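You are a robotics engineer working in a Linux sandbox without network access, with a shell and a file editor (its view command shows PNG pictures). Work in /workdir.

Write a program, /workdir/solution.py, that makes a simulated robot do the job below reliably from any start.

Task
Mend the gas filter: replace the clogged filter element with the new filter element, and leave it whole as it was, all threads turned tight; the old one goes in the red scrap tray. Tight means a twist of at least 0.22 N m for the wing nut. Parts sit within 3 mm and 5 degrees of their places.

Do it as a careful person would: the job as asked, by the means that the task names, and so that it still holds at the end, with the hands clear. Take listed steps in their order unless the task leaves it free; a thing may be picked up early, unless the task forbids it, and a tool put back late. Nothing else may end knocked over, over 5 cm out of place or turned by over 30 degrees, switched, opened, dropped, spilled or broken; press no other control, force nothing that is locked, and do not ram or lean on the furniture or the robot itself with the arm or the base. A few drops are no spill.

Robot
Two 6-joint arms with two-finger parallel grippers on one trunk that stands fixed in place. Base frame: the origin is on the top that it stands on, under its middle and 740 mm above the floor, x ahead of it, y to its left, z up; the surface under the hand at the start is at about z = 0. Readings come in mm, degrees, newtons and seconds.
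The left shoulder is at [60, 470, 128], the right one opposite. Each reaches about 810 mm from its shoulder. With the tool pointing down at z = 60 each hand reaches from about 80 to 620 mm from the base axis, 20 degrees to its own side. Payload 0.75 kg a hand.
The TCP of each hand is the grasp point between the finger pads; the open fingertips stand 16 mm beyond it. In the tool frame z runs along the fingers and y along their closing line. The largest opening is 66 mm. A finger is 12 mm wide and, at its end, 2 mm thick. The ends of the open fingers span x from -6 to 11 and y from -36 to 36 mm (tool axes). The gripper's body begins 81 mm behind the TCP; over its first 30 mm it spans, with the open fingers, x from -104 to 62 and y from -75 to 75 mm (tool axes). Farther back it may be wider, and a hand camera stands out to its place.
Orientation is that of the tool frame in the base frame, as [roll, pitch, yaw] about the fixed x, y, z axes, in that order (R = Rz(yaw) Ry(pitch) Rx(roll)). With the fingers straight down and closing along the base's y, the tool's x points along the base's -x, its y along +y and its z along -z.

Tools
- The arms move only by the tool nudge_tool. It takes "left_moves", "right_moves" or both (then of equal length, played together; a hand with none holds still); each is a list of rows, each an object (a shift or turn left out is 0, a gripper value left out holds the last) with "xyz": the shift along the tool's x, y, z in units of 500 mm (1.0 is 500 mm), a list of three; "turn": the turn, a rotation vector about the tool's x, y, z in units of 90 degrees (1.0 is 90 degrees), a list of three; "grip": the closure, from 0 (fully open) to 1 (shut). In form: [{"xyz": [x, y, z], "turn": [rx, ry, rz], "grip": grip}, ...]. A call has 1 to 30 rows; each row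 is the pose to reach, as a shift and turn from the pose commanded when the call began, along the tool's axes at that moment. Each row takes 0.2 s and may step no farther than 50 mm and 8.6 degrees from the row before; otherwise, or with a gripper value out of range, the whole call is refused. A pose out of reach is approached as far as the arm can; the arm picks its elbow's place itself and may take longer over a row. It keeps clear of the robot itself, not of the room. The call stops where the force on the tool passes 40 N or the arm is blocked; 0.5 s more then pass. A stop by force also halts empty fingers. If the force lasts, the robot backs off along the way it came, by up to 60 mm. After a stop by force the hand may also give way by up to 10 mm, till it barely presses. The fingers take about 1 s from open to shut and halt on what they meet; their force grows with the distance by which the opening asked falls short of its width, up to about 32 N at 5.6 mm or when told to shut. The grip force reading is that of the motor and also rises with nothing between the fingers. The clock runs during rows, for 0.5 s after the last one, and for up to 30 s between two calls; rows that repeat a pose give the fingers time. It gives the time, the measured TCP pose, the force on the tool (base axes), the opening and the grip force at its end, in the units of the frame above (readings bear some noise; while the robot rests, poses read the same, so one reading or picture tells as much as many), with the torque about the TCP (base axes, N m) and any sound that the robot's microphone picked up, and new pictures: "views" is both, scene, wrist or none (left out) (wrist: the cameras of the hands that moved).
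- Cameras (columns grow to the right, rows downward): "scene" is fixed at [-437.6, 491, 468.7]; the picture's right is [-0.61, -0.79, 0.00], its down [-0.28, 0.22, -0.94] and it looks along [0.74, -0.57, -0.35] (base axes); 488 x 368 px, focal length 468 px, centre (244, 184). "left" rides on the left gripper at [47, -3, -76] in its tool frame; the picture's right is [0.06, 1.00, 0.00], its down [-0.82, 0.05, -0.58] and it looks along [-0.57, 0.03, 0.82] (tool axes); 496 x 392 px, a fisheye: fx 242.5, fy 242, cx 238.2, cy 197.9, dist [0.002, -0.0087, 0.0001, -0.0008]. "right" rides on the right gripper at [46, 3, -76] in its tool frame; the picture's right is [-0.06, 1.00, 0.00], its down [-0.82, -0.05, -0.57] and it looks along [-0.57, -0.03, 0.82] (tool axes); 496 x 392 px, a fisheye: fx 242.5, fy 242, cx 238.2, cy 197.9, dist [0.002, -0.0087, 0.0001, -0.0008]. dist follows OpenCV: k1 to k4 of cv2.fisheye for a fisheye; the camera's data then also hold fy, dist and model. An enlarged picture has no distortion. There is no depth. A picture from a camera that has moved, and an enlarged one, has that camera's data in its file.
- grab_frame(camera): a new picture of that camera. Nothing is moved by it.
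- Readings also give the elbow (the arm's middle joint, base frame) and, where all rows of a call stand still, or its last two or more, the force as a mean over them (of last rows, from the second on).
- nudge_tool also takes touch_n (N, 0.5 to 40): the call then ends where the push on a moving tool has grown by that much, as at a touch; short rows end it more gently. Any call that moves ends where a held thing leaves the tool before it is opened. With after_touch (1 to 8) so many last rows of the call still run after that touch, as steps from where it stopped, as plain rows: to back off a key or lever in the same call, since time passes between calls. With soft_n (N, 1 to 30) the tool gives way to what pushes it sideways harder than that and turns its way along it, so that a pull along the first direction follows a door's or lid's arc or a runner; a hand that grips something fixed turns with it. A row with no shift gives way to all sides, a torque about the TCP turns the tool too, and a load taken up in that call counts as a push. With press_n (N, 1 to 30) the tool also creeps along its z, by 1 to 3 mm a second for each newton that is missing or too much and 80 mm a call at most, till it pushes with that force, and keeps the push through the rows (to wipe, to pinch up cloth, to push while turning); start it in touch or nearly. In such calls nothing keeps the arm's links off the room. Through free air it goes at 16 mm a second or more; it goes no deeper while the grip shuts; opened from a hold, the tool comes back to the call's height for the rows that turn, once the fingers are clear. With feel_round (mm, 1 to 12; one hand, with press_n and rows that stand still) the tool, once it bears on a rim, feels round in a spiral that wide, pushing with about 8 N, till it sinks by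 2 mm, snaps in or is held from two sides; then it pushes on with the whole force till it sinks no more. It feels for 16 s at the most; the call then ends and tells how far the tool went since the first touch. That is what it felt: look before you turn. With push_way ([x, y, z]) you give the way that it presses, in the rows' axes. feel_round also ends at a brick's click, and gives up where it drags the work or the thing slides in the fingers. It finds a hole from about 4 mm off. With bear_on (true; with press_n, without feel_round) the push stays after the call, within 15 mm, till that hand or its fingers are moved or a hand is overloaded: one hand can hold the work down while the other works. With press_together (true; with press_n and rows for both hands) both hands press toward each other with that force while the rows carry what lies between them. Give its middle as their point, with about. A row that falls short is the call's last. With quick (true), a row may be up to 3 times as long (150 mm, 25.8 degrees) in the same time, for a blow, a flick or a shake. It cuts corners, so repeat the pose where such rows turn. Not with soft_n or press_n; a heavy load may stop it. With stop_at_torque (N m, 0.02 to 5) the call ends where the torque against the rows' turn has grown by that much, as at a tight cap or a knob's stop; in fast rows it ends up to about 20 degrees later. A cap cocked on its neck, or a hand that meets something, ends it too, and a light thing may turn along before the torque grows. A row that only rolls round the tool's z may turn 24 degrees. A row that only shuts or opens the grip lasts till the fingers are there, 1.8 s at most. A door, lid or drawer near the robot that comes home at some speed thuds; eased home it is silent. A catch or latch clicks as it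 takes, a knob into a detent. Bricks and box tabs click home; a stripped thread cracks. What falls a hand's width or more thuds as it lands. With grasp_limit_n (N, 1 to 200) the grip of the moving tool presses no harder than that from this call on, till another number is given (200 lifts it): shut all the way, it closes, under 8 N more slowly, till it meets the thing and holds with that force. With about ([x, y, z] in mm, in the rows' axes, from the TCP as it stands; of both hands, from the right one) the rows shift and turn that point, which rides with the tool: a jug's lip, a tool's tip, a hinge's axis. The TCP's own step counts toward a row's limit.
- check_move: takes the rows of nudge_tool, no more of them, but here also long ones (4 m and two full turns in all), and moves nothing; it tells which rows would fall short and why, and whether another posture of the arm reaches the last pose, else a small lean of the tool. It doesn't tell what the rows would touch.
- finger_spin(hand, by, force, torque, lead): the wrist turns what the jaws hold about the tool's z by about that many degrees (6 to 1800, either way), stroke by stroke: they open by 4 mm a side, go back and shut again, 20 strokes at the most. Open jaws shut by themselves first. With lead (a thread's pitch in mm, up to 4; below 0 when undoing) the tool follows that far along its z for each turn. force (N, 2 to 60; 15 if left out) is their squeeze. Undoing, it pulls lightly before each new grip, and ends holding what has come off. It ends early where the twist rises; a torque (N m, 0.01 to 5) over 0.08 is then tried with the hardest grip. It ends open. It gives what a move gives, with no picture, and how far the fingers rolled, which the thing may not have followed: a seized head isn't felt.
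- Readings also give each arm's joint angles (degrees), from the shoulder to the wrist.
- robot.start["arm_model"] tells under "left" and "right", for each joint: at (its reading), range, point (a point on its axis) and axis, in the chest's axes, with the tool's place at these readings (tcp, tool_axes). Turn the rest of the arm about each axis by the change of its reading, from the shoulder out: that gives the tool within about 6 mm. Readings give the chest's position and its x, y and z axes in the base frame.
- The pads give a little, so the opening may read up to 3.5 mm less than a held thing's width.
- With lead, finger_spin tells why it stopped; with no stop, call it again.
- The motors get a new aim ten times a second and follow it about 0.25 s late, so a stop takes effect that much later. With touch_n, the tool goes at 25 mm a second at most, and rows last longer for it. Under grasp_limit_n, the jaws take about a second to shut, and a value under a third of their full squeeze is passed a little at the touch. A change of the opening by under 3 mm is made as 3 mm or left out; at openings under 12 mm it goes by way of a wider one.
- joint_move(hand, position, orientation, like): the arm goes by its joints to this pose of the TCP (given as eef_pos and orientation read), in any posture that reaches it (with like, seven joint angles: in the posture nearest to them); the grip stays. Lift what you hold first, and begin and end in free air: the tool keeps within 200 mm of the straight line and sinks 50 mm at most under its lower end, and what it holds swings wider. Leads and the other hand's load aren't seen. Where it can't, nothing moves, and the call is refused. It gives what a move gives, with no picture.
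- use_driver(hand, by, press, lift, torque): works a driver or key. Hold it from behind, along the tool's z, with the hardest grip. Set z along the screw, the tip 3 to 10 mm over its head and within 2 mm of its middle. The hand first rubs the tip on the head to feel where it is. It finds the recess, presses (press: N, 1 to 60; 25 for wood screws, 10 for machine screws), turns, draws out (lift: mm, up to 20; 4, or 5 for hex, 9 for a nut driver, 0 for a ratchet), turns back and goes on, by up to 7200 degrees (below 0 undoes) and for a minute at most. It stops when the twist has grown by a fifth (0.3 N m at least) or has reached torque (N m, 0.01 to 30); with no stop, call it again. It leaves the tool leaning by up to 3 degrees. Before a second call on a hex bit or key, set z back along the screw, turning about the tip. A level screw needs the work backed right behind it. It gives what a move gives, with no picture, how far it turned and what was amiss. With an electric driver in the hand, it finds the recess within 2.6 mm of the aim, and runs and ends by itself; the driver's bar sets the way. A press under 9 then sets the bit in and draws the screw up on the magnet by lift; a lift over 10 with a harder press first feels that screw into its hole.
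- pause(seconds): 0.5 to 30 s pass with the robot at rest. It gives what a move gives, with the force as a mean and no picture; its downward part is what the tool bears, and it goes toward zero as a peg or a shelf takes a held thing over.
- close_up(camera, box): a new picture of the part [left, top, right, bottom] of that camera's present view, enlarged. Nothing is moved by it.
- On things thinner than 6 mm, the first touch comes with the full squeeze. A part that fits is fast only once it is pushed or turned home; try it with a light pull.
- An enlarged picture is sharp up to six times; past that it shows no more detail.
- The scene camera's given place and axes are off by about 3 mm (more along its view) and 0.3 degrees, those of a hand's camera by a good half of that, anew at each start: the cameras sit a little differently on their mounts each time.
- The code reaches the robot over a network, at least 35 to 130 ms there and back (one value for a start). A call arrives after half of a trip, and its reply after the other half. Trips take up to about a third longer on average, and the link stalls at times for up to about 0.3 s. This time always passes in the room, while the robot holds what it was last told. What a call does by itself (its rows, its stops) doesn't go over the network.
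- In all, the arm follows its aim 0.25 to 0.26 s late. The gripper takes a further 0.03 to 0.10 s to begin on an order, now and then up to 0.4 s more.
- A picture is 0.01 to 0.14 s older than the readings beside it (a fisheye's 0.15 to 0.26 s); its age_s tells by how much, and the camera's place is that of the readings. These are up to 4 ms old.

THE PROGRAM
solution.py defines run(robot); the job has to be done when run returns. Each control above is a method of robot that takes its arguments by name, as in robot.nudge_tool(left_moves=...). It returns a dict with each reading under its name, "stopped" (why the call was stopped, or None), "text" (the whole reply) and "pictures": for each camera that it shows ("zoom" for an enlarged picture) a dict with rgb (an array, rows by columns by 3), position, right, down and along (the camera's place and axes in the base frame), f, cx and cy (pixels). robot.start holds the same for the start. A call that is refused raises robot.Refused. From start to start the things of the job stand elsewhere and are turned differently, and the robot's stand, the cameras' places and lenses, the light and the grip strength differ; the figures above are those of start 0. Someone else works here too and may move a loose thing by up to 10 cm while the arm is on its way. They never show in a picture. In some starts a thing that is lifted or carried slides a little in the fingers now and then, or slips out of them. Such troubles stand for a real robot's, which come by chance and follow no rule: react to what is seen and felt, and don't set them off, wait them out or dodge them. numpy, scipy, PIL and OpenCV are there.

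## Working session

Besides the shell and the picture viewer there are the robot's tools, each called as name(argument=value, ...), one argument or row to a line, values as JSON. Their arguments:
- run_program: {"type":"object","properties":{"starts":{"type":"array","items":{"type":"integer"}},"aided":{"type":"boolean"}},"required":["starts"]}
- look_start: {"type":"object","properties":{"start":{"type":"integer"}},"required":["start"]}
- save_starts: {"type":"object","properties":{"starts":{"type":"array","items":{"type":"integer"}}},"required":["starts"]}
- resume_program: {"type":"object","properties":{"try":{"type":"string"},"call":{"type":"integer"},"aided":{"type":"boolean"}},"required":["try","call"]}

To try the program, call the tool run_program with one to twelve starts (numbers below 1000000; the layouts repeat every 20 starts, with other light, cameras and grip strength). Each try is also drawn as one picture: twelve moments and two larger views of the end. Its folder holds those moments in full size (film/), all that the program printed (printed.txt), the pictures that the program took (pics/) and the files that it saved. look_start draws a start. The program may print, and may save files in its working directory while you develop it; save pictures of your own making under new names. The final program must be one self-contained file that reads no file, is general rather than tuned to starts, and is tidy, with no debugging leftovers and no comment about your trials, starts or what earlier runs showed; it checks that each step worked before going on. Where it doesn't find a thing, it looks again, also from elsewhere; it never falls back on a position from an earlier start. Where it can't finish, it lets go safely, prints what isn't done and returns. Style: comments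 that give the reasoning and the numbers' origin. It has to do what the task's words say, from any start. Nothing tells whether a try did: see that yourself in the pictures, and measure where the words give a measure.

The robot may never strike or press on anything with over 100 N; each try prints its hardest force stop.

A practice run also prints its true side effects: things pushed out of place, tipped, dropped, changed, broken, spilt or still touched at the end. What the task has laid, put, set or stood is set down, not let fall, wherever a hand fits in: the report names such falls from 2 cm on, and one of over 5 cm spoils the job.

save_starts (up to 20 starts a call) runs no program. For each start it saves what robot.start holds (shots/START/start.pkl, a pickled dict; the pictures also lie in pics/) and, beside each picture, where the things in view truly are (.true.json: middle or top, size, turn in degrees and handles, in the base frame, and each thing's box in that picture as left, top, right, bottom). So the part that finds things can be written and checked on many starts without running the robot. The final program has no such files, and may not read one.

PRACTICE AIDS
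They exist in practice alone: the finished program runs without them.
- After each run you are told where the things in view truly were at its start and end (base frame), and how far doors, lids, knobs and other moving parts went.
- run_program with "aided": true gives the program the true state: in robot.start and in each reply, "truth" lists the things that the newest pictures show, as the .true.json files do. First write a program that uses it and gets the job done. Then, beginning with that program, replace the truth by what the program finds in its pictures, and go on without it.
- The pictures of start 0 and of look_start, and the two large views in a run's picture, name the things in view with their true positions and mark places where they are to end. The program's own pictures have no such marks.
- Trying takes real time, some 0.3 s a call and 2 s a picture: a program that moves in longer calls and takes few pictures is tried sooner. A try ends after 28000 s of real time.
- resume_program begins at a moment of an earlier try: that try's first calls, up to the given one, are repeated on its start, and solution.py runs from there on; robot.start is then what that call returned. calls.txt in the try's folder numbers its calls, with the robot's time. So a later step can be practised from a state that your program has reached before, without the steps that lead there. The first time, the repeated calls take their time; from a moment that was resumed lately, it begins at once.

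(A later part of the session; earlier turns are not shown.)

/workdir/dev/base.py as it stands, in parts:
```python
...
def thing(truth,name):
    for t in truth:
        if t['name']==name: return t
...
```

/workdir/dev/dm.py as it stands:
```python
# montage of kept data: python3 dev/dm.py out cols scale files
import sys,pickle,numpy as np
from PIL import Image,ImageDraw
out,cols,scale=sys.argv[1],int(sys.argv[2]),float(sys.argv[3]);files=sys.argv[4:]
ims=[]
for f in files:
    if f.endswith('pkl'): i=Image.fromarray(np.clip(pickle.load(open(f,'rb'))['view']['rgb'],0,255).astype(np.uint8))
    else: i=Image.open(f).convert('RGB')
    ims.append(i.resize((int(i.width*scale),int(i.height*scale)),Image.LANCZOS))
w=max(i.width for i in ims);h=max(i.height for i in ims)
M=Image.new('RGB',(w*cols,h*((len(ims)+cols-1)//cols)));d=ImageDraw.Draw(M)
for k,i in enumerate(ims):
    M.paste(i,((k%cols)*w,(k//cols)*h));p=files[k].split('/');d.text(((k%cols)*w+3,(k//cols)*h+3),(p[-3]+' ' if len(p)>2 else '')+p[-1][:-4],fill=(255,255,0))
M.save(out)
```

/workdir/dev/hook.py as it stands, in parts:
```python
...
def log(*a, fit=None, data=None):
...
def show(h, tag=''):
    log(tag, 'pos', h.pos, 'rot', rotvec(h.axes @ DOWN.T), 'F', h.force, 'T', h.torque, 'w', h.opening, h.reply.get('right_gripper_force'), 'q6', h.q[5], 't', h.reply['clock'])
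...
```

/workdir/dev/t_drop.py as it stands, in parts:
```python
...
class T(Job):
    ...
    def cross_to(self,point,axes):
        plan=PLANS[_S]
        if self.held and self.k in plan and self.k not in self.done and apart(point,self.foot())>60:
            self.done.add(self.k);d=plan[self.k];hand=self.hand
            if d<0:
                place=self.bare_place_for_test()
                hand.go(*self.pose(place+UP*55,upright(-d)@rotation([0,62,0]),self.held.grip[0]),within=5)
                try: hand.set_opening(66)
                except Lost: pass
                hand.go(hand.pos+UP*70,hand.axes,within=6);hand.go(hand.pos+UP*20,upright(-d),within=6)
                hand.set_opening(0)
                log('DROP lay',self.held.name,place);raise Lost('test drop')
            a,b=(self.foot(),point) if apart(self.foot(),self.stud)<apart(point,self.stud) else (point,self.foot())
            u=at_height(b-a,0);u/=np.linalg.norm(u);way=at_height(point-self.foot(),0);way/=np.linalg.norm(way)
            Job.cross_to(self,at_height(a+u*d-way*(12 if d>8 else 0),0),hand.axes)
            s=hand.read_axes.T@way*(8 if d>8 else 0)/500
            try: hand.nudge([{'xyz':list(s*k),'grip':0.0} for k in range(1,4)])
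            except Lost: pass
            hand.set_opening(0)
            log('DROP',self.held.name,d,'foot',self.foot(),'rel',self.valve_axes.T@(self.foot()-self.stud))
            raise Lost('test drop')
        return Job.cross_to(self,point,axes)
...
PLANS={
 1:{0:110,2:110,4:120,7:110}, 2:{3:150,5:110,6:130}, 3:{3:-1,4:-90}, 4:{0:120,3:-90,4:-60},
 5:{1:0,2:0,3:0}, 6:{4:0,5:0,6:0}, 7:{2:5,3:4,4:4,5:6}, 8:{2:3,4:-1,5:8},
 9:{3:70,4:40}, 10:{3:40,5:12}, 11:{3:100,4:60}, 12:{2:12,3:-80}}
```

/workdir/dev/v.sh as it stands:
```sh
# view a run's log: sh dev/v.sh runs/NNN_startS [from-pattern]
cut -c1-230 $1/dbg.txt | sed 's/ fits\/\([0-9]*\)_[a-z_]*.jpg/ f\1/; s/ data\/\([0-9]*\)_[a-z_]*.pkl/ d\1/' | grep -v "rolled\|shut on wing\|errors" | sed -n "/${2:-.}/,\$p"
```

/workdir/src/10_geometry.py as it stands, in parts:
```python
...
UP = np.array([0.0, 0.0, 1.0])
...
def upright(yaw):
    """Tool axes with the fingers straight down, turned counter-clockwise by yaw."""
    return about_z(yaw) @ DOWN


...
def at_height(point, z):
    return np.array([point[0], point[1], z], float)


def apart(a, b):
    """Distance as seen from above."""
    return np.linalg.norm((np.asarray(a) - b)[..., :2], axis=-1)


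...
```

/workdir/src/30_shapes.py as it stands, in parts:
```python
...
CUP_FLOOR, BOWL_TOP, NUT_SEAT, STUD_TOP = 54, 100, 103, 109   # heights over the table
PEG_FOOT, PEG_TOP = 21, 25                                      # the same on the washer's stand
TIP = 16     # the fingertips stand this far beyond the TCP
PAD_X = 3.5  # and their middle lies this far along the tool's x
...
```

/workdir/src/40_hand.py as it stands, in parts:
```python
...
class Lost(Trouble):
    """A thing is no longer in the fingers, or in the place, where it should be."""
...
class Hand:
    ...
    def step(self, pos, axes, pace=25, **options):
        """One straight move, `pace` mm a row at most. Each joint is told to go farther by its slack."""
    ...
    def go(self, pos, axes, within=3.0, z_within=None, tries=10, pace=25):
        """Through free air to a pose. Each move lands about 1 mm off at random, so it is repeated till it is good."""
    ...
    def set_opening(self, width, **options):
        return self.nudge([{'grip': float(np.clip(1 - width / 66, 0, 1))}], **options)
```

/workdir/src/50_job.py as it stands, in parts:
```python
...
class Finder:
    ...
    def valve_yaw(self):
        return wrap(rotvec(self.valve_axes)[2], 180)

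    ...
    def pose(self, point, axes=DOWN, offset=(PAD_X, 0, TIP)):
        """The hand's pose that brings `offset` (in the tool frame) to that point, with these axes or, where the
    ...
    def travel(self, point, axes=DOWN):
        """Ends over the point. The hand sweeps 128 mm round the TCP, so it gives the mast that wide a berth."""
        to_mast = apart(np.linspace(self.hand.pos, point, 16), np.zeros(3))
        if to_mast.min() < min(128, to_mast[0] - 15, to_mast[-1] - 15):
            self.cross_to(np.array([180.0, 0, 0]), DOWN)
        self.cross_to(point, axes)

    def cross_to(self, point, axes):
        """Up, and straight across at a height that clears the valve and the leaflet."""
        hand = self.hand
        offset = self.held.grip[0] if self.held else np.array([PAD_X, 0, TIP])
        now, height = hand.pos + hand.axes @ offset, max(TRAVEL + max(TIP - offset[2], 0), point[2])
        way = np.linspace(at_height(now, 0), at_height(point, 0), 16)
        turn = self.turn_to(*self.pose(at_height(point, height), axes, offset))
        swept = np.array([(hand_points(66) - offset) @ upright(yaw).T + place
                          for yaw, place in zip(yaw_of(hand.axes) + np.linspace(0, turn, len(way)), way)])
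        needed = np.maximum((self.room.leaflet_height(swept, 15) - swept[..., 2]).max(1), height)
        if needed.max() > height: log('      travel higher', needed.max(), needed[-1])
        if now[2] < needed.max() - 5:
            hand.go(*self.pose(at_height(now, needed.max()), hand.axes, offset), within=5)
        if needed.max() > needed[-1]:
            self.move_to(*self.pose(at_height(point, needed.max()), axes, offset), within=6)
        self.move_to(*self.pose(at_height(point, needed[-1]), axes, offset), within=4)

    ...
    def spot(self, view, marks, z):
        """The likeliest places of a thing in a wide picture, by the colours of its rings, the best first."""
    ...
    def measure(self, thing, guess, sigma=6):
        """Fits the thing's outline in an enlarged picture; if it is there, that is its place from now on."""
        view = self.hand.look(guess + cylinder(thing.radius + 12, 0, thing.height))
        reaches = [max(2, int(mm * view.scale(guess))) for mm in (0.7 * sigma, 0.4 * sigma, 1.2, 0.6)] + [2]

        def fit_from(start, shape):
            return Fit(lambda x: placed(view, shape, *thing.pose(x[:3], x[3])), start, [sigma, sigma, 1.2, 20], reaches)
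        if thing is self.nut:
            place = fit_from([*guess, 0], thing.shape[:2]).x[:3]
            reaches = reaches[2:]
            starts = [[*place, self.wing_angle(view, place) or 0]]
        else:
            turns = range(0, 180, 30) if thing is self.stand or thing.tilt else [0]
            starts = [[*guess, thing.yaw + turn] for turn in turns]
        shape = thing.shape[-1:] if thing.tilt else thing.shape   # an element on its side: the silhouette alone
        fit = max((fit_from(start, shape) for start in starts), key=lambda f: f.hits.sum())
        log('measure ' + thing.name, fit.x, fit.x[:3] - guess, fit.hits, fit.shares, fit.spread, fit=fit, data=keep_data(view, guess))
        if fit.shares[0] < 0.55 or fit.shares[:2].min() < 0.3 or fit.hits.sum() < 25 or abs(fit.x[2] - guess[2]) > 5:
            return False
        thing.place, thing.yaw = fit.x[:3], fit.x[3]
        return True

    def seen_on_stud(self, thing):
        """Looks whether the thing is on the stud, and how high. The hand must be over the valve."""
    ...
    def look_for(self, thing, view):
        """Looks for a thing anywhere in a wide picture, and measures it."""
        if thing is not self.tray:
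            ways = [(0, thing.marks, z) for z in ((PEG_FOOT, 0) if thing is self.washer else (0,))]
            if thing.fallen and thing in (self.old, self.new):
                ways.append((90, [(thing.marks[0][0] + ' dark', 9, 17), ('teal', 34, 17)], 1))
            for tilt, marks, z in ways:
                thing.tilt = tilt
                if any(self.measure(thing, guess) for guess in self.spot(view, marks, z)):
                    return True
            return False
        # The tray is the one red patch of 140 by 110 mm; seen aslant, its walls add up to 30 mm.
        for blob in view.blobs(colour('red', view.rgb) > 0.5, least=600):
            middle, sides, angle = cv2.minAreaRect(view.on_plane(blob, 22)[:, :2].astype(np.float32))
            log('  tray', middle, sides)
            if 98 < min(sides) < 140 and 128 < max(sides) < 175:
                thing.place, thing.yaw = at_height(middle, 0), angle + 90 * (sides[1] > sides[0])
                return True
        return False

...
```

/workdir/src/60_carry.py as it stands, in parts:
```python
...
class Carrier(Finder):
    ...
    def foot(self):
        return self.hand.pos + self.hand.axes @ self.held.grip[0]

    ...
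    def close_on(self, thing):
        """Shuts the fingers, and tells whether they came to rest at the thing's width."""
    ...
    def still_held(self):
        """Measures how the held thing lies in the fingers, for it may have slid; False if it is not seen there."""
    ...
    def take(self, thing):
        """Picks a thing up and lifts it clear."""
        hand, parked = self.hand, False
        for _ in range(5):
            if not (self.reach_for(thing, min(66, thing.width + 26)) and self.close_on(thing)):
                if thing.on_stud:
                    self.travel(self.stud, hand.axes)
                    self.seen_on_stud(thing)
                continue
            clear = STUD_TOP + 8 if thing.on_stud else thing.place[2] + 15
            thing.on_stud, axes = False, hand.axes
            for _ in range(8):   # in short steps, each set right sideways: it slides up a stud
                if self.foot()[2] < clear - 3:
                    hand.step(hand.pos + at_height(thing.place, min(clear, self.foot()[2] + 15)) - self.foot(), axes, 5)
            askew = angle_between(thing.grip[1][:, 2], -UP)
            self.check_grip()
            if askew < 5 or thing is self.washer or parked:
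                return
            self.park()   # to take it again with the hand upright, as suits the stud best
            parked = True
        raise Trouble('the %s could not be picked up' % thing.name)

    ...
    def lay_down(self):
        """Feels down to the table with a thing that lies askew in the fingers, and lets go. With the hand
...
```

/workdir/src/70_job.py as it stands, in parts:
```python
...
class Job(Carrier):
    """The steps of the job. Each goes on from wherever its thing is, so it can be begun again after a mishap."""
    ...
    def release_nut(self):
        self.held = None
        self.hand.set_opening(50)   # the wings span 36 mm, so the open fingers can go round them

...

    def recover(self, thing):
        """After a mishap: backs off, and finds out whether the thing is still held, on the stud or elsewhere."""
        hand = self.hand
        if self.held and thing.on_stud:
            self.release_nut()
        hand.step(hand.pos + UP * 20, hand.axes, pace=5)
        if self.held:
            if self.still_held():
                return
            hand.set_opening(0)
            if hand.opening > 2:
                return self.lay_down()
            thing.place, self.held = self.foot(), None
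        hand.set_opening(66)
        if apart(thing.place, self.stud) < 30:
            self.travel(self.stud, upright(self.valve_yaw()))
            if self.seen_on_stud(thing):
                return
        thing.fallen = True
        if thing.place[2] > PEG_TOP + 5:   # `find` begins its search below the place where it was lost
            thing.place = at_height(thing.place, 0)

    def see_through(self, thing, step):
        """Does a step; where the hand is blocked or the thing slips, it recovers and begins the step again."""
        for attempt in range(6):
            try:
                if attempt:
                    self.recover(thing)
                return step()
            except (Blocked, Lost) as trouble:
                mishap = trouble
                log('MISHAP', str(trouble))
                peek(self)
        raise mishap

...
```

```bash
cd /workdir; for s in 1 2 3 4 5 6 7 8 9 10 11 12; do echo "--- $s"; grep -A5 "DROP" runs/026_start$s/dbg.txt | grep "DROP\|truth" | grep -v "scrap\|stand\|leaflet\|pipe\|timber\|tilt 0 .\(54\|100\)" | sed 's/foot.*//; s/\[[0-9]*\]  *truth//' | cut -c1-110 | tr '\n' ' '; echo; grep "MISHAP" runs/026_start$s/dbg.txt | grep -v "test drop" | tr '\n' ' '; done
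```

```text
--- 1
[153] DROP wing nut 110   new filter element [173.0, -227.0, 16.0] yaw -140.0 tilt 0 [0.0, 32.0]   wing nut [125.0, -146.0, 10.0] yaw -32.0 tilt 0 [0.0, 19.0]  [283] DROP bowl 110   filter bowl [303.0, -104.0, 23.0] yaw -65.0 tilt 180 [0.0, 46.0]  
--- 2
[270] DROP clogged element 150   clogged filter element [259.0, 5.0, 17.0] yaw 180.0 tilt 90 [0.0, 34.0]  [477] DROP bowl 110   filter bowl [98.0, -160.0, 23.0] yaw -161.0 tilt 0 [0.0, 46.0]  [557] DROP washer 130   red fibre washer [256.0, -298.0, 2.0] yaw -76.0 tilt 0 [0.0, 3.0]  
--- 3
[524] DROP lay new element [ 380. -165.    0.]   new filter element [361.0, -148.0, 17.0] yaw 10.0 tilt 90 [-4.0, 38.0]  
[217] MISHAP a part slipped out of the fingers  [224] MISHAP the hand met something on its way  [231] MISHAP the hand met something on its way  [238] MISHAP the hand met something on its way  [245] MISHAP the hand met something on its way  [326] MISHAP the hand did not get where it was sent  --- 4
[144] DROP wing nut 120   new filter element [158.0, -249.0, 16.0] yaw 173.0 tilt 0 [0.0, 32.0]   wing nut [111.0, -201.0, 10.0] yaw -33.0 tilt 0 [0.0, 19.0]  [293] DROP lay clogged element [ 330. -415.    0.]   clogged filter element [316.0, -392.0, 17.0] yaw -3.0 tilt 90 [0.0, 34.0]  
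--- 5
[192] DROP washer 0  [265] DROP bowl 0   filter bowl [230.0, -62.0, 90.0] yaw -95.0 tilt 33 [55.0, 124.0]  [364] DROP clogged element 0  
--- 6
[312] DROP new element 0  [348] DROP bowl 0   new filter element [220.0, -111.0, 70.0] yaw 66.0 tilt 1 [54.0, 87.0]   filter bowl [230.0, -109.0, 90.0] yaw -82.0 tilt 33 [57.0, 123.0]  [462] DROP washer 0  
--- 7
[228] DROP bowl 5   filter bowl [176.0, -168.0, 90.0] yaw -84.0 tilt 33 [53.0, 127.0]  [331] DROP clogged element 4  [433] DROP new element 4  [470] DROP bowl 6  
--- 8
[228] DROP bowl 3   filter bowl [273.0, -70.0, 90.0] yaw -91.0 tilt 33 [55.0, 125.0]  [378] DROP lay new element [ 250. -215.    0.]   new filter element [268.0, -240.0, 17.0] yaw 87.0 tilt 90 [-7.0, 41.0]  [508] DROP bowl 8   new filter element [270.0, -60.0, 70.0] yaw -66.0 tilt 180 [54.0, 86.0]   filter bowl [277.0, -67.0, 90.0] yaw 91.0 tilt 33 [52.0, 128.0]  
--- 9
[305] DROP clogged element 70   clogged filter element [380.0, -64.0, 17.0] yaw -167.0 tilt 90 [0.0, 35.0]  
--- 10
[268] DROP clogged element 40   clogged filter element [121.0, -127.0, 17.0] yaw 162.0 tilt 90 [-5.0, 39.0]  
--- 11
[267] DROP clogged element 100   clogged filter element [182.0, 86.0, 17.0] yaw -138.0 tilt 90 [-7.0, 41.0]  
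--- 12
[229] DROP bowl 12  
[293] MISHAP the hand met something on its way  
```

```bash
cd /workdir && f(){ echo "--- $1"; sh dev/v.sh runs/026_start$1 "$2" | grep -v "^\[[0-9]*\]     \[\|check_move\|truth\|travel higher" | cut -c1-170 | head -$3; }; f 4 "DROP lay" 14; f 9 DROP 14; f 10 DROP 44; f 11 DROP 16; echo; grep -B5 "326. MISHAP" runs/026_start3/dbg.txt | cut -c1-200;  grep -B4 "293. MISHAP" runs/026_start12/dbg.txt | cut -c1-200
```

```text
--- 4
[293] DROP lay clogged element [ 330. -415.    0.] 
[293] MISHAP test drop 
[302]       miss 2 [-0.11  0.43  8.02] [ 0.6  4.3 -2.9] [ 79.48  42.3   40.65  -4.17  94.95 -41.34] 
[307]   tray (107.3181381225586, 178.44479370117188) (112.84259033203125, 154.40414428710938) 
[307] in tray 0.02  d051
[316] measure clogged element [ 329.13 -386.73    0.18   -3.92] [-0.99 -0.05  0.18] [14] [0.08] [0.27 0.1  0.92 6.75] f052 d053
[316]   spot [ 326.57 -389.97    0.  ] 1.0 
[316]   spot [ 400.37 -481.34    0.  ] 0.75 
[316]   spot [ 400.37 -298.6     0.  ] 0.58 
[318] measure clogged element [ 328.06 -391.05   -0.12   -3.38] [ 1.49 -1.08 -0.12] [15] [0.09] [0.27 0.1  0.86 7.66] f054 d055
[320] measure clogged element [ 402.09 -483.48    0.06    2.51] [ 1.71 -2.14  0.06] [8] [0.05] [0.62 0.55 1.18 5.09] f056 d057
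[322] measure clogged element [ 401.1  -296.73    0.07    2.53] [0.73 1.87 0.07] [7] [0.04] [0.64 0.5  1.18 3.49] f058 d059
[322]   spot [ 325.71 -394.      1.  ] 1.0 
[322]   spot [ 395.14 -476.29    1.  ] 0.75 
--- 9
[305] DROP clogged element 70 foot [231.6  -20.24 137.67] rel [ 22.33  80.98 137.67] 
[305] MISHAP test drop 
[315]   tray (177.62228393554688, 143.80380249023438) (113.40371704101562, 154.8704833984375) 
[315] in tray 0.03  d067
[322] measure clogged element [232.71 -19.16  -0.04   1.09] [ 1.4   0.99 -0.04] [4] [0.02] [ 0.23  0.48  1.2  17.  ] f068 d069
[322]   spot [354.69 -42.06   0.  ] 0.76 
[322]   spot [301.97  66.89   0.  ] 0.75 
[322]   spot [ 301.97 -112.34    0.  ] 0.74 
[324] measure clogged element [354.32 -44.05  -0.01  10.46] [-0.37 -1.99 -0.01] [5] [0.03] [ 1.28  0.31  1.17 12.96] f070 d071
[326] measure clogged element [302.83  67.57   0.18   1.76] [0.86 0.68 0.18] [7] [0.04] [ 0.57  0.45  1.01 10.94] f072 d073
[328] measure clogged element [ 303.11 -115.11    0.08    1.92] [ 1.14 -2.77  0.08] [11] [0.06] [0.57 0.57 1.18 5.96] f074 d075
[328]   spot [356.57 -44.29   1.  ] 0.83 
[328]   spot [297.43  63.71   1.  ] 0.75 
[328]   spot [ 305.14 -111.14    1.  ] 0.75 
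--- 10
[268] DROP clogged element 40 foot [ 253.24 -107.57  136.19] rel [-20.29  47.95 136.19] 
[268] MISHAP test drop 
[278]   tray (152.53013610839844, 88.52923583984375) (145.7008819580078, 119.95804595947266) 
[278] in tray 0.01  d047
[284] measure clogged element [ 252.57 -106.45    0.      2.75] [-0.2   0.64  0.  ] [2] [0.01] [ 0.49  0.27  1.2  19.97] f048 d049
[284]   spot [ 200.06 -266.97    0.  ] 0.66 
[284]   spot [316.03 -13.94   0.  ] 0.58 
[284]   spot [347.66  -6.91   0.  ] 0.42 
[286] measure clogged element [ 200.95 -268.77    0.02   -7.61] [ 0.9  -1.8   0.02] [7] [0.05] [0.19 1.15 1.12 9.12] f050 d051
[288] measure clogged element [316.14 -15.48  -0.04   5.84] [ 0.11 -1.54 -0.04] [12] [0.07] [0.39 0.39 1.1  7.92] f052 d053
[290] measure clogged element [347.73  -5.15   0.04   7.21] [0.07 1.77 0.04] [4] [0.02] [ 0.86  0.72  1.19 10.07] f054 d055
[290]   spot [ 199.71 -270.57    1.  ] 0.83 
[290]   spot [315.43 -13.43   1.  ] 0.58 
[290]   spot [ 420.86 -368.29    1.  ] 0.47 
[292] measure clogged element [ 200.65 -270.83    1.04   85.82] [ 0.94 -0.26  0.04] [8] [0.06] [0.24 1.13 1.11 1.03] f056 d057
[294] measure clogged element [316.48 -15.21   0.9   75.57] [ 1.05 -1.78 -0.1 ] [51] [0.29] [0.33 0.31 0.83 0.2 ] f058 d059
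[296] measure clogged element [ 420.2  -368.68    0.99   62.3 ] [-0.66 -0.39 -0.01] [2] [0.01] [ 3.38  1.69  1.15 16.41] f060 d061
[300] survey 0  d062
[300]   spot [ 122.74 -126.4     0.  ] 0.95 
[300]   spot [294.94  87.97   0.  ] 0.69 
[300]   spot [ 196.54 -266.97    0.  ] 0.66 
[302] measure clogged element [ 123.77 -128.17    0.      0.19] [ 1.03 -1.77  0.  ] [23] [0.17] [0.11 0.3  1.02 4.7 ] f063 d064
[304] measure clogged element [294.12  87.32  -0.09  -4.18] [-0.82 -0.65 -0.09] [19] [0.12] [0.47 0.35 1.14 6.18] f065 d066
[306] measure clogged element [ 195.49 -266.94   -0.01    2.75] [-1.05  0.03 -0.01] [3] [0.02] [ 0.37  0.95  1.18 18.79] f067 d068
[306]   spot [ 120.   -134.29    1.  ] 1.0 
[306]   spot [ 197.14 -268.      1.  ] 0.83 
[306]   spot [294.86  86.86   1.  ] 0.75 
[308] measure clogged element [ 121.89 -135.62    2.    164.91] [ 1.89 -1.33  1.  ] [58] [0.41] [0.05 0.2  0.8  0.4 ] f069 d070
[310] measure clogged element [ 197.36 -269.39    1.01   -2.96] [ 0.22 -1.39  0.01] [10] [0.08] [0.64 1.06 1.18 2.89] f071 d072
[312] measure clogged element [295.9   89.79   1.06  64.29] [1.04 2.93 0.06] [36] [0.23] [0.5  0.48 1.19 0.23] f073 d074
[315] survey 1  d075
[315]   spot [ 203.57 -270.49    0.  ] 0.53 
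[315]   spot [491.74 323.43   0.  ] 0.42 
[315]   spot [481.2  284.77   0.  ] 0.34 
[317] measure clogged element [ 203.86 -270.66    0.      2.63] [ 0.29 -0.17  0.  ] [3] [0.02] [ 1.09  1.29  1.19 19.53] f076 d077
[319] measure clogged element [493.39 323.34   0.06   4.12] [ 1.64 -0.08  0.06] [3] [0.03] [ 0.78  1.45  1.16 19.32] f078 d079
[321] measure clogged element [482.23 283.92  -0.02   2.82] [ 1.03 -0.85 -0.02] [2] [0.02] [ 0.73  1.35  1.17 20.  ] f080 d081
[321]   spot [ 197.14 -291.14    1.  ] 1.0 
[321]   spot [ 204.86 -262.86    1.  ] 0.42 
[321]   spot [495.43 338.86   1.  ] 0.4 
[323] measure clogged element [ 197.95 -292.9     0.86  114.59] [ 0.8  -1.76 -0.14] [26] [0.21] [0.21 0.45 1.05 1.29] f082 d083
[325] measure clogged element [ 205.02 -261.08    0.96   38.21] [ 0.16  1.78 -0.04] [13] [0.1] [0.28 0.55 1.19 1.41] f084 d085
[327] measure clogged element [495.93 338.58   1.    61.57] [ 0.5  -0.27 -0.  ] [2] [0.02] [ 2.77  2.35  1.16 16.88] f086 d087
[330] survey 2  d088
--- 11
[267] DROP clogged element 100 foot [246.69  44.65 132.97] rel [-23.82 110.8  132.97] 
[267] MISHAP test drop 
[269] Traceback (most recent call last):
  File "solution.py", line 1573, in mend
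    self.see_through(*todo[0][1:])
    ~~~~~~~~~~~~~~~~^^^^^^^^^^^^^^
  File "solution.py", line 1651, in see_through
    return Job.see_through(self,thing,step)
           ~~~~~~~~~~~~~~~^^^^^^^^^^^^^^^^^
  File "solution.py", line 1535, in see_through
    self.recover(thing)
    ~~~~~~~~~~~~^^^^^^^
  File "solution.py", line 1513, in recover
    hand.step(hand.pos + UP * 20, hand.axes, pace=5)
    ~~~~~~~~~^^^^^^^^^^^^^^^^^^^^^^^^^^^^^^^^^^^^^^^
  File "solution.py", line 568, in step

[324]       miss 8 [ 5.56  0.12 32.23] [ 7.8  6.8 -6.8] [ 27.03  51.47  45.79  32.32 124.46  30.85] 
[325]   >> nudge_tool None ['right hand out of reach, approached as far as the arm can: row 1 (row 1: joint 5 at its end (1 is at the shoulder); short by 15.0 mm and 1.0 degrees)'] 
[325]       miss 9 [ 7.58  1.52 27.04] [12.8  7.3 -4.4] [ 27.04  50.45  46.68  32.18 124.54  30.87] 
[326]   >> nudge_tool None ['right hand out of reach, approached as far as the arm can: row 1 (row 1: joint 5 at its end (1 is at the shoulder); short by 12.0 mm and 1.0 degrees)'] 
[326]       miss 10 [ 8.7   1.92 25.15] [12.2  7.5 -3.6] [ 27.03  49.95  47.25  32.22 124.43  30.91] 
[326] MISHAP the hand did not get where it was sent 
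[288]     [-0.65 -0.16  0.79 -0.02  0.17 -0.73] [157] [-0.71 -0.16  0.87 -0.03  0.38 -1.24] [157] 
[288] grip clogged element [-0.65 -0.16  0.79 -0.02  0.17 -0.73] origin [ 2.1  -0.15 30.9 ] [157] [0.66] [0.08 0.03 0.11 0.13 0.27 1.34] fits/048_grip.jpg data/049_grip.pkl
[288] park [  55. -240.    0.] 60.42 117.15 
[293]   >> nudge_tool stopped in row 14 (right hand): the force on the tool passed its limit at 40 N (the readings are from after the stop); the commanded pose is now the measured one ['stopped in row
[293] MISHAP the hand met something on its way 
```

```bash
cd /workdir && sh dev/v.sh runs/026_start3 "take the bowl off" | grep -v "check_move\|travel higher" | cut -c1-190 | head -24; grep "measure clogged" runs/026_start4/dbg.txt | sed -n '5,5p' | cut -c1-200; grep -B3 -A3 "shut on clogged" runs/026_start10/dbg.txt | tail -32 | cut -c1-180; python3 dev/dm.py /tmp/a.png 4 1 runs/026_start10/fits/069_measure.jpg runs/026_start4/fits/060_measure.jpg runs/026_start9/fits/076_measure.jpg $(ls runs/026_start10/fits/*measure.jpg | tail -1)
```

```text
[206] ===== take the bowl off 
[210] sight [ 0.04 -0.09 -0.04  0.05 -0.1  -0.05] [230  26   6  19  28  18  17  11   0] [0.16 0.21 0.11 0.07 0.06 0.03] f035
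[215]   shut on bowl pos [273.32 -53.12  89.21] rot [ 0.12 -0.09 -0.9 ] F [-0.6 -0.4  0.3] T [-0.08  0.17 -0.01] w 47.2 25.8 q6 63.77 t 259.9 
[217]   >> nudge_tool stopped in row 4 (right hand): the held thing left the tool; the commanded pose is now the measured one ['stopped in row 4 (right hand): the held thing left the tool; t
[217] MISHAP a part slipped out of the fingers 
[219]       truth filter bowl [270.0, -60.0, 77.0] yaw -88.0 tilt 0 [54.0, 100.0] 
[223] park [ 240. -215.    0.] 70.71 141.42 
[224]   >> nudge_tool stopped in row 2 (right hand): the force on the tool passed its limit at 54 N (the readings are from after the stop); the commanded pose is now the measured one ['stopp
[224] MISHAP the hand met something on its way 
[230] park [ 240. -215.    0.] 70.71 141.42 
[231]   >> nudge_tool stopped in row 2 (right hand): the force on the tool passed its limit at 54 N (the readings are from after the stop); the commanded pose is now the measured one ['stopp
[231] MISHAP the hand met something on its way 
[237] park [ 240. -215.    0.] 70.71 141.42 
[238]   >> nudge_tool stopped in row 2 (right hand): the force on the tool passed its limit at 54 N (the readings are from after the stop); the commanded pose is now the measured one ['stopp
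[238] MISHAP the hand met something on its way 
[244] park [ 240. -215.    0.] 70.71 141.42 
[245]   >> nudge_tool stopped in row 2 (right hand): the force on the tool passed its limit at 55 N (the readings are from after the stop); the commanded pose is now the measured one ['stopp
[245] MISHAP the hand met something on its way 
[256] sight [-0.08 -0.05 -0.26  0.08 -0.06 -0.03] [225  25   6  19  27  18  17  12   0] [0.17 0.22 0.11 0.07 0.07 0.03] f036
[258] on_stud bowl [-0.1   0.41 -0.5 ] [188  19] [0.96 0.63] f037 d038
[260] sight [-0.04 -0.17  0.03  0.09 -0.08 -0.02] [226  25   5  20  27  18  17  11   0] [0.17 0.23 0.11 0.07 0.07 0.03] f039
[269]   shut on bowl pos [272.64 -51.92  88.55] rot [ 0.04  0.01 -0.51] F [2.7 3.8 0.6] T [-0.2   0.23 -0.02] w 47.2 25.1 q6 63.48 t 301.7 
[276]     [ 0.01 -0.03 -0.25  0.13  0.11  0.21] [199  32] [ 0.02 -0.03 -0.26  0.14  0.13  0.69] [200  32] 
[276] grip bowl [ 0.01 -0.03 -0.25  0.13  0.11  0.21] origin [ 3.95 -0.08 34.8 ] [199  32] [0.95 1.  ] [0.07 0.04 0.07 0.15 0.17 0.92] f040 d041
[324] measure clogged element [ 328.35 -391.86    1.04   -0.99] [2.64 2.14 0.04] [55] [0.3] [0.38 0.06 1.19 0.33] fits/060_measure.jpg data/061_measure.pkl
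[246]       truth clogged filter element [270.0, -160.0, 70.0] yaw -90.0 tilt 0 [54.0, 86.0] 
[246] ===== put the clogged element in the scrap tray 
[250] sight [-0.    0.31 -0.11 -0.02  0.05  0.06] [245  25  50  25  27  19  18  11   0] [0.14 0.17 0.1  0.06 0.06 0.03] fits/044_sight.jpg
[257]   shut on clogged element pos [ 278.58 -154.39   85.9 ] rot [0.25 0.18 3.03] F [0.5 0.  1. ] T [0.05 0.   0.  ] w 33.2 12.9 q6 52.68 t 315.5 
[264]     [-0.71 -0.18  0.43  0.06  0.08 -0.05] [170] [-0.73 -0.18  0.46  0.06  0.15  0.16] [171] 
[264] grip clogged element [-0.71 -0.18  0.43  0.06  0.08 -0.05] origin [ 1.97 -0.19 32.34] [170] [0.72] [0.08 0.02 0.12 0.12 0.25 1.27] fits/045_grip.jpg data/046_grip.pkl
[268] DROP clogged element 40 foot [ 253.24 -107.57  136.19] rel [-20.29  47.95 136.19] 
--
[422]       may_go right hand would fall short: row 1 (row 1: joint 6 at its end (1 is at the shoulder); short by 14.0 mm and 11.0 degrees; another posture of the arm reaches the l
[422] best_pose -105.22 lean 35.0 score -115.85 -32.5 
[428] measure clogged element [ 126.63 -129.65   -6.25   74.59] [ 1.15 -0.03 -4.02] [133] [0.67] [0.03 0.05 0.19 0.15] fits/128_measure.jpg data/129_measure.pkl
[433]   shut on clogged element pos [ 123.81 -139.49   15.24] rot [  31.96   24.93 -101.3 ] F [-0.7 -0.1  0.3] T [ 0.03 -0.26 -0.1 ] w 32.2 12.6 q6 -74.81 t 541.3 
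[436]     [ 0.25  0.64 -0.34 -0.   -0.22  0.28] [142] [ 2.92 -0.01 -3.73  0.01 -1.42  0.39] [198] 
[436] grip clogged element [ 2.92 -0.01 -3.73  0.01 -1.42  0.39] origin [20.94  0.08 16.21] [198] [0.67] [0.02 0.02 0.07 0.29 0.11 0.25] fits/130_grip.jpg data/131_grip.pkl
[436] park [ 285. -310.    0.] 67.27 135.0 
```

View /tmp/a.png

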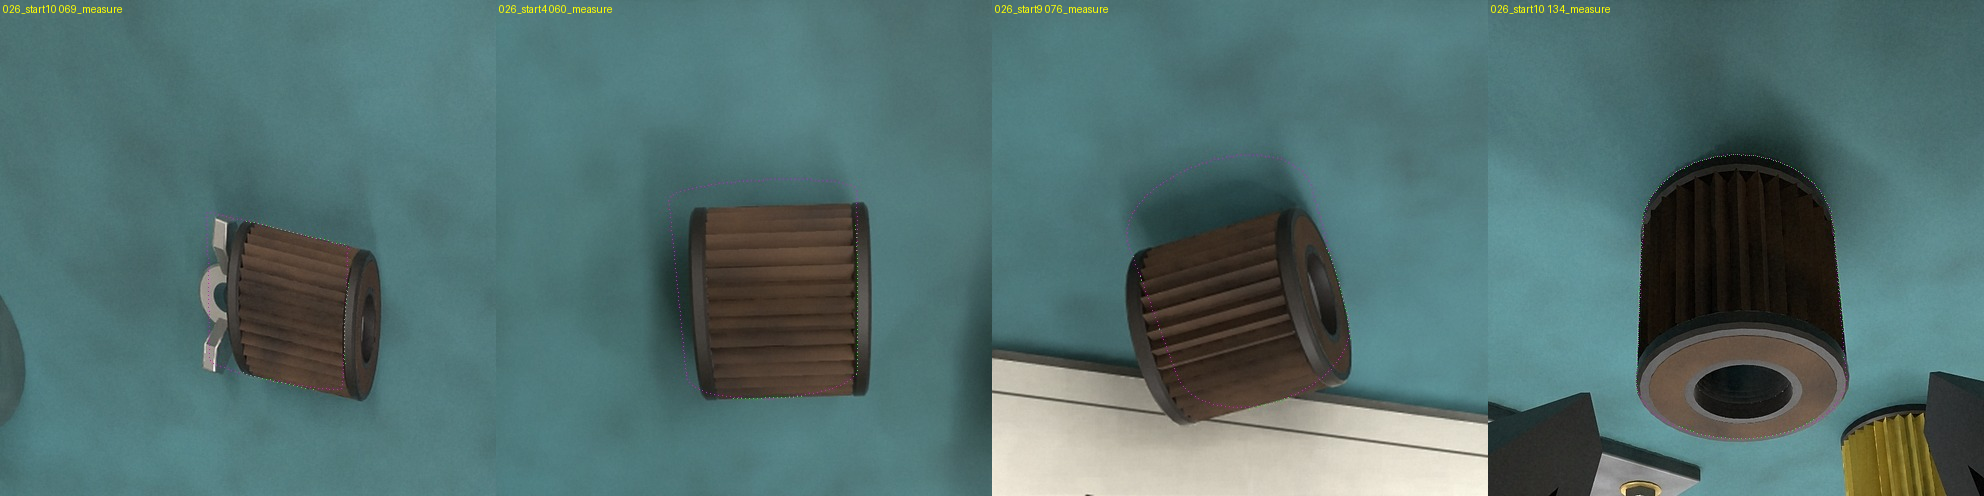

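```bash
cd /workdir && python3 - <<'EOF'
def sub(f,a,b):
    s=open(f).read(); assert s.count(a)==1,(f,a,s.count(a)); open(f,'w').write(s.replace(a,b))
S,J,C,M='src/30_shapes.py','src/50_job.py','src/60_carry.py','src/70_job.py'
sub(J,'''        shape = thing.shape[-1:] if thing.tilt else thing.shape   # an element on its side: the silhouette alone
''','''        # Of an element on its side, only the silhouette against the table is used.
        shape = [(thing.shape[-1][0], '-teal', 'teal', '-teal')] if thing.tilt else thing.shape
''')
sub(J,"ways.append((90, [(thing.marks[0][0] + ' dark', 9, 17), ('teal', 34, 17)], 1))","ways.append((90, [(thing.marks[0][0] + ' dark', 13, 17), ('teal', 31, 17)], 1))")
sub(J,"if any(self.measure(thing, guess) for guess in self.spot(view, marks, z)):","if any(self.measure(thing, guess, 10 if tilt else 6) for guess in self.spot(view, marks, z)):")
sub(C,'''        hand, parked = self.hand, False
        for _ in range(5):''','''        hand, parked = self.hand, False
        for _ in range(6):''')
s=open(M).read();a=s.index('    def recover');b=s.index('    def see_through')
open(M,'w').write(s[:a]+'''    def recover(self, thing):
        """After a mishap: backs off, and finds out whether the thing is still held, on the stud or elsewhere."""
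        hand = self.hand
        if self.held and thing.on_stud:
            self.release_nut()
        if self.held:
            hand.set_opening(0)   # a stop may have halted empty fingers
            tips = hand.pos + hand.axes @ [PAD_X, 0, TIP]
            low = tips[2] < (STUD_TOP + 3 if apart(tips, self.stud) < 15 else PEG_TOP + 15)
            show(hand, '  recover')
            # Low down, the fingers may have shut on the stud or the peg, and nothing can fall far: let go.
            if hand.opening < 2 or low and abs(hand.opening - thing.width) > 3:
                thing.place, self.held = self.foot(), None
                hand.set_opening(min(66, thing.width + 20))
        hand.step(*self.pose(hand.pos + UP * 20, hand.axes, np.zeros(3)), pace=5)
        if self.held:
            if not self.still_held():
                self.lay_down()
                thing.fallen = True
            return
        hand.set_opening(66)
        if apart(thing.place, self.stud) < 30:
            self.travel(self.stud, upright(self.valve_yaw()))
            if self.seen_on_stud(thing):
                return
        thing.fallen = True
        if thing.place[2] > PEG_TOP + 5:   # `find` begins its search below the place where it was lost
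            thing.place = at_height(thing.place, 0)

'''+s[b:])
s=open('dev/t_drop.py').read()
s=s.replace("    def cross_to(","""    def close_on(self,thing):
        ok=Job.close_on(self,thing);d=LIFT.get(_S,{}).get(self.k)
        if ok and d and not (thing is self.nut and thing.on_stud) and ('l',self.k) not in self.done:
            self.done.add(('l',self.k));hand=self.hand;thing.on_stud=False
            z=hand.pos[2]+d;xy=hand.pos.copy()
            while hand.pos[2]<z-3: hand.step(at_height(xy,min(z,hand.pos[2]+15)),hand.axes,5)
            hand.set_opening(min(66,thing.width+8));hand.set_opening(0)
            log('DROP lift',thing.name,d,hand.opening);raise Lost('test drop')
        return ok
    def cross_to(""",1).replace("plan=PLANS[_S]","plan=PLANS.get(_S,{})")
s=s[:s.index('PLANS={')]+'''PLANS={4:{3:-90,4:-60},9:{3:70,4:40},10:{3:40},11:{3:100,4:60},12:{3:170},8:{3:200}}
LIFT={1:{1:6,2:12,3:15,4:15,5:15,6:5,7:15},2:{1:12,2:25,3:30,4:40,5:40,6:12,7:40},3:{1:18,2:33,3:45,4:70,5:70,6:25,7:70},
5:{2:45,3:60,4:100,5:100,6:60,7:100},6:{1:3,2:6,3:8,4:6,5:8,6:3,7:5},7:{2:60,3:22,5:25,6:40,7:25}}
''';open('dev/t_drop.py','w').write(s)
EOF
sh build.sh dev/t_drop.py
```

```text
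(no output)
```

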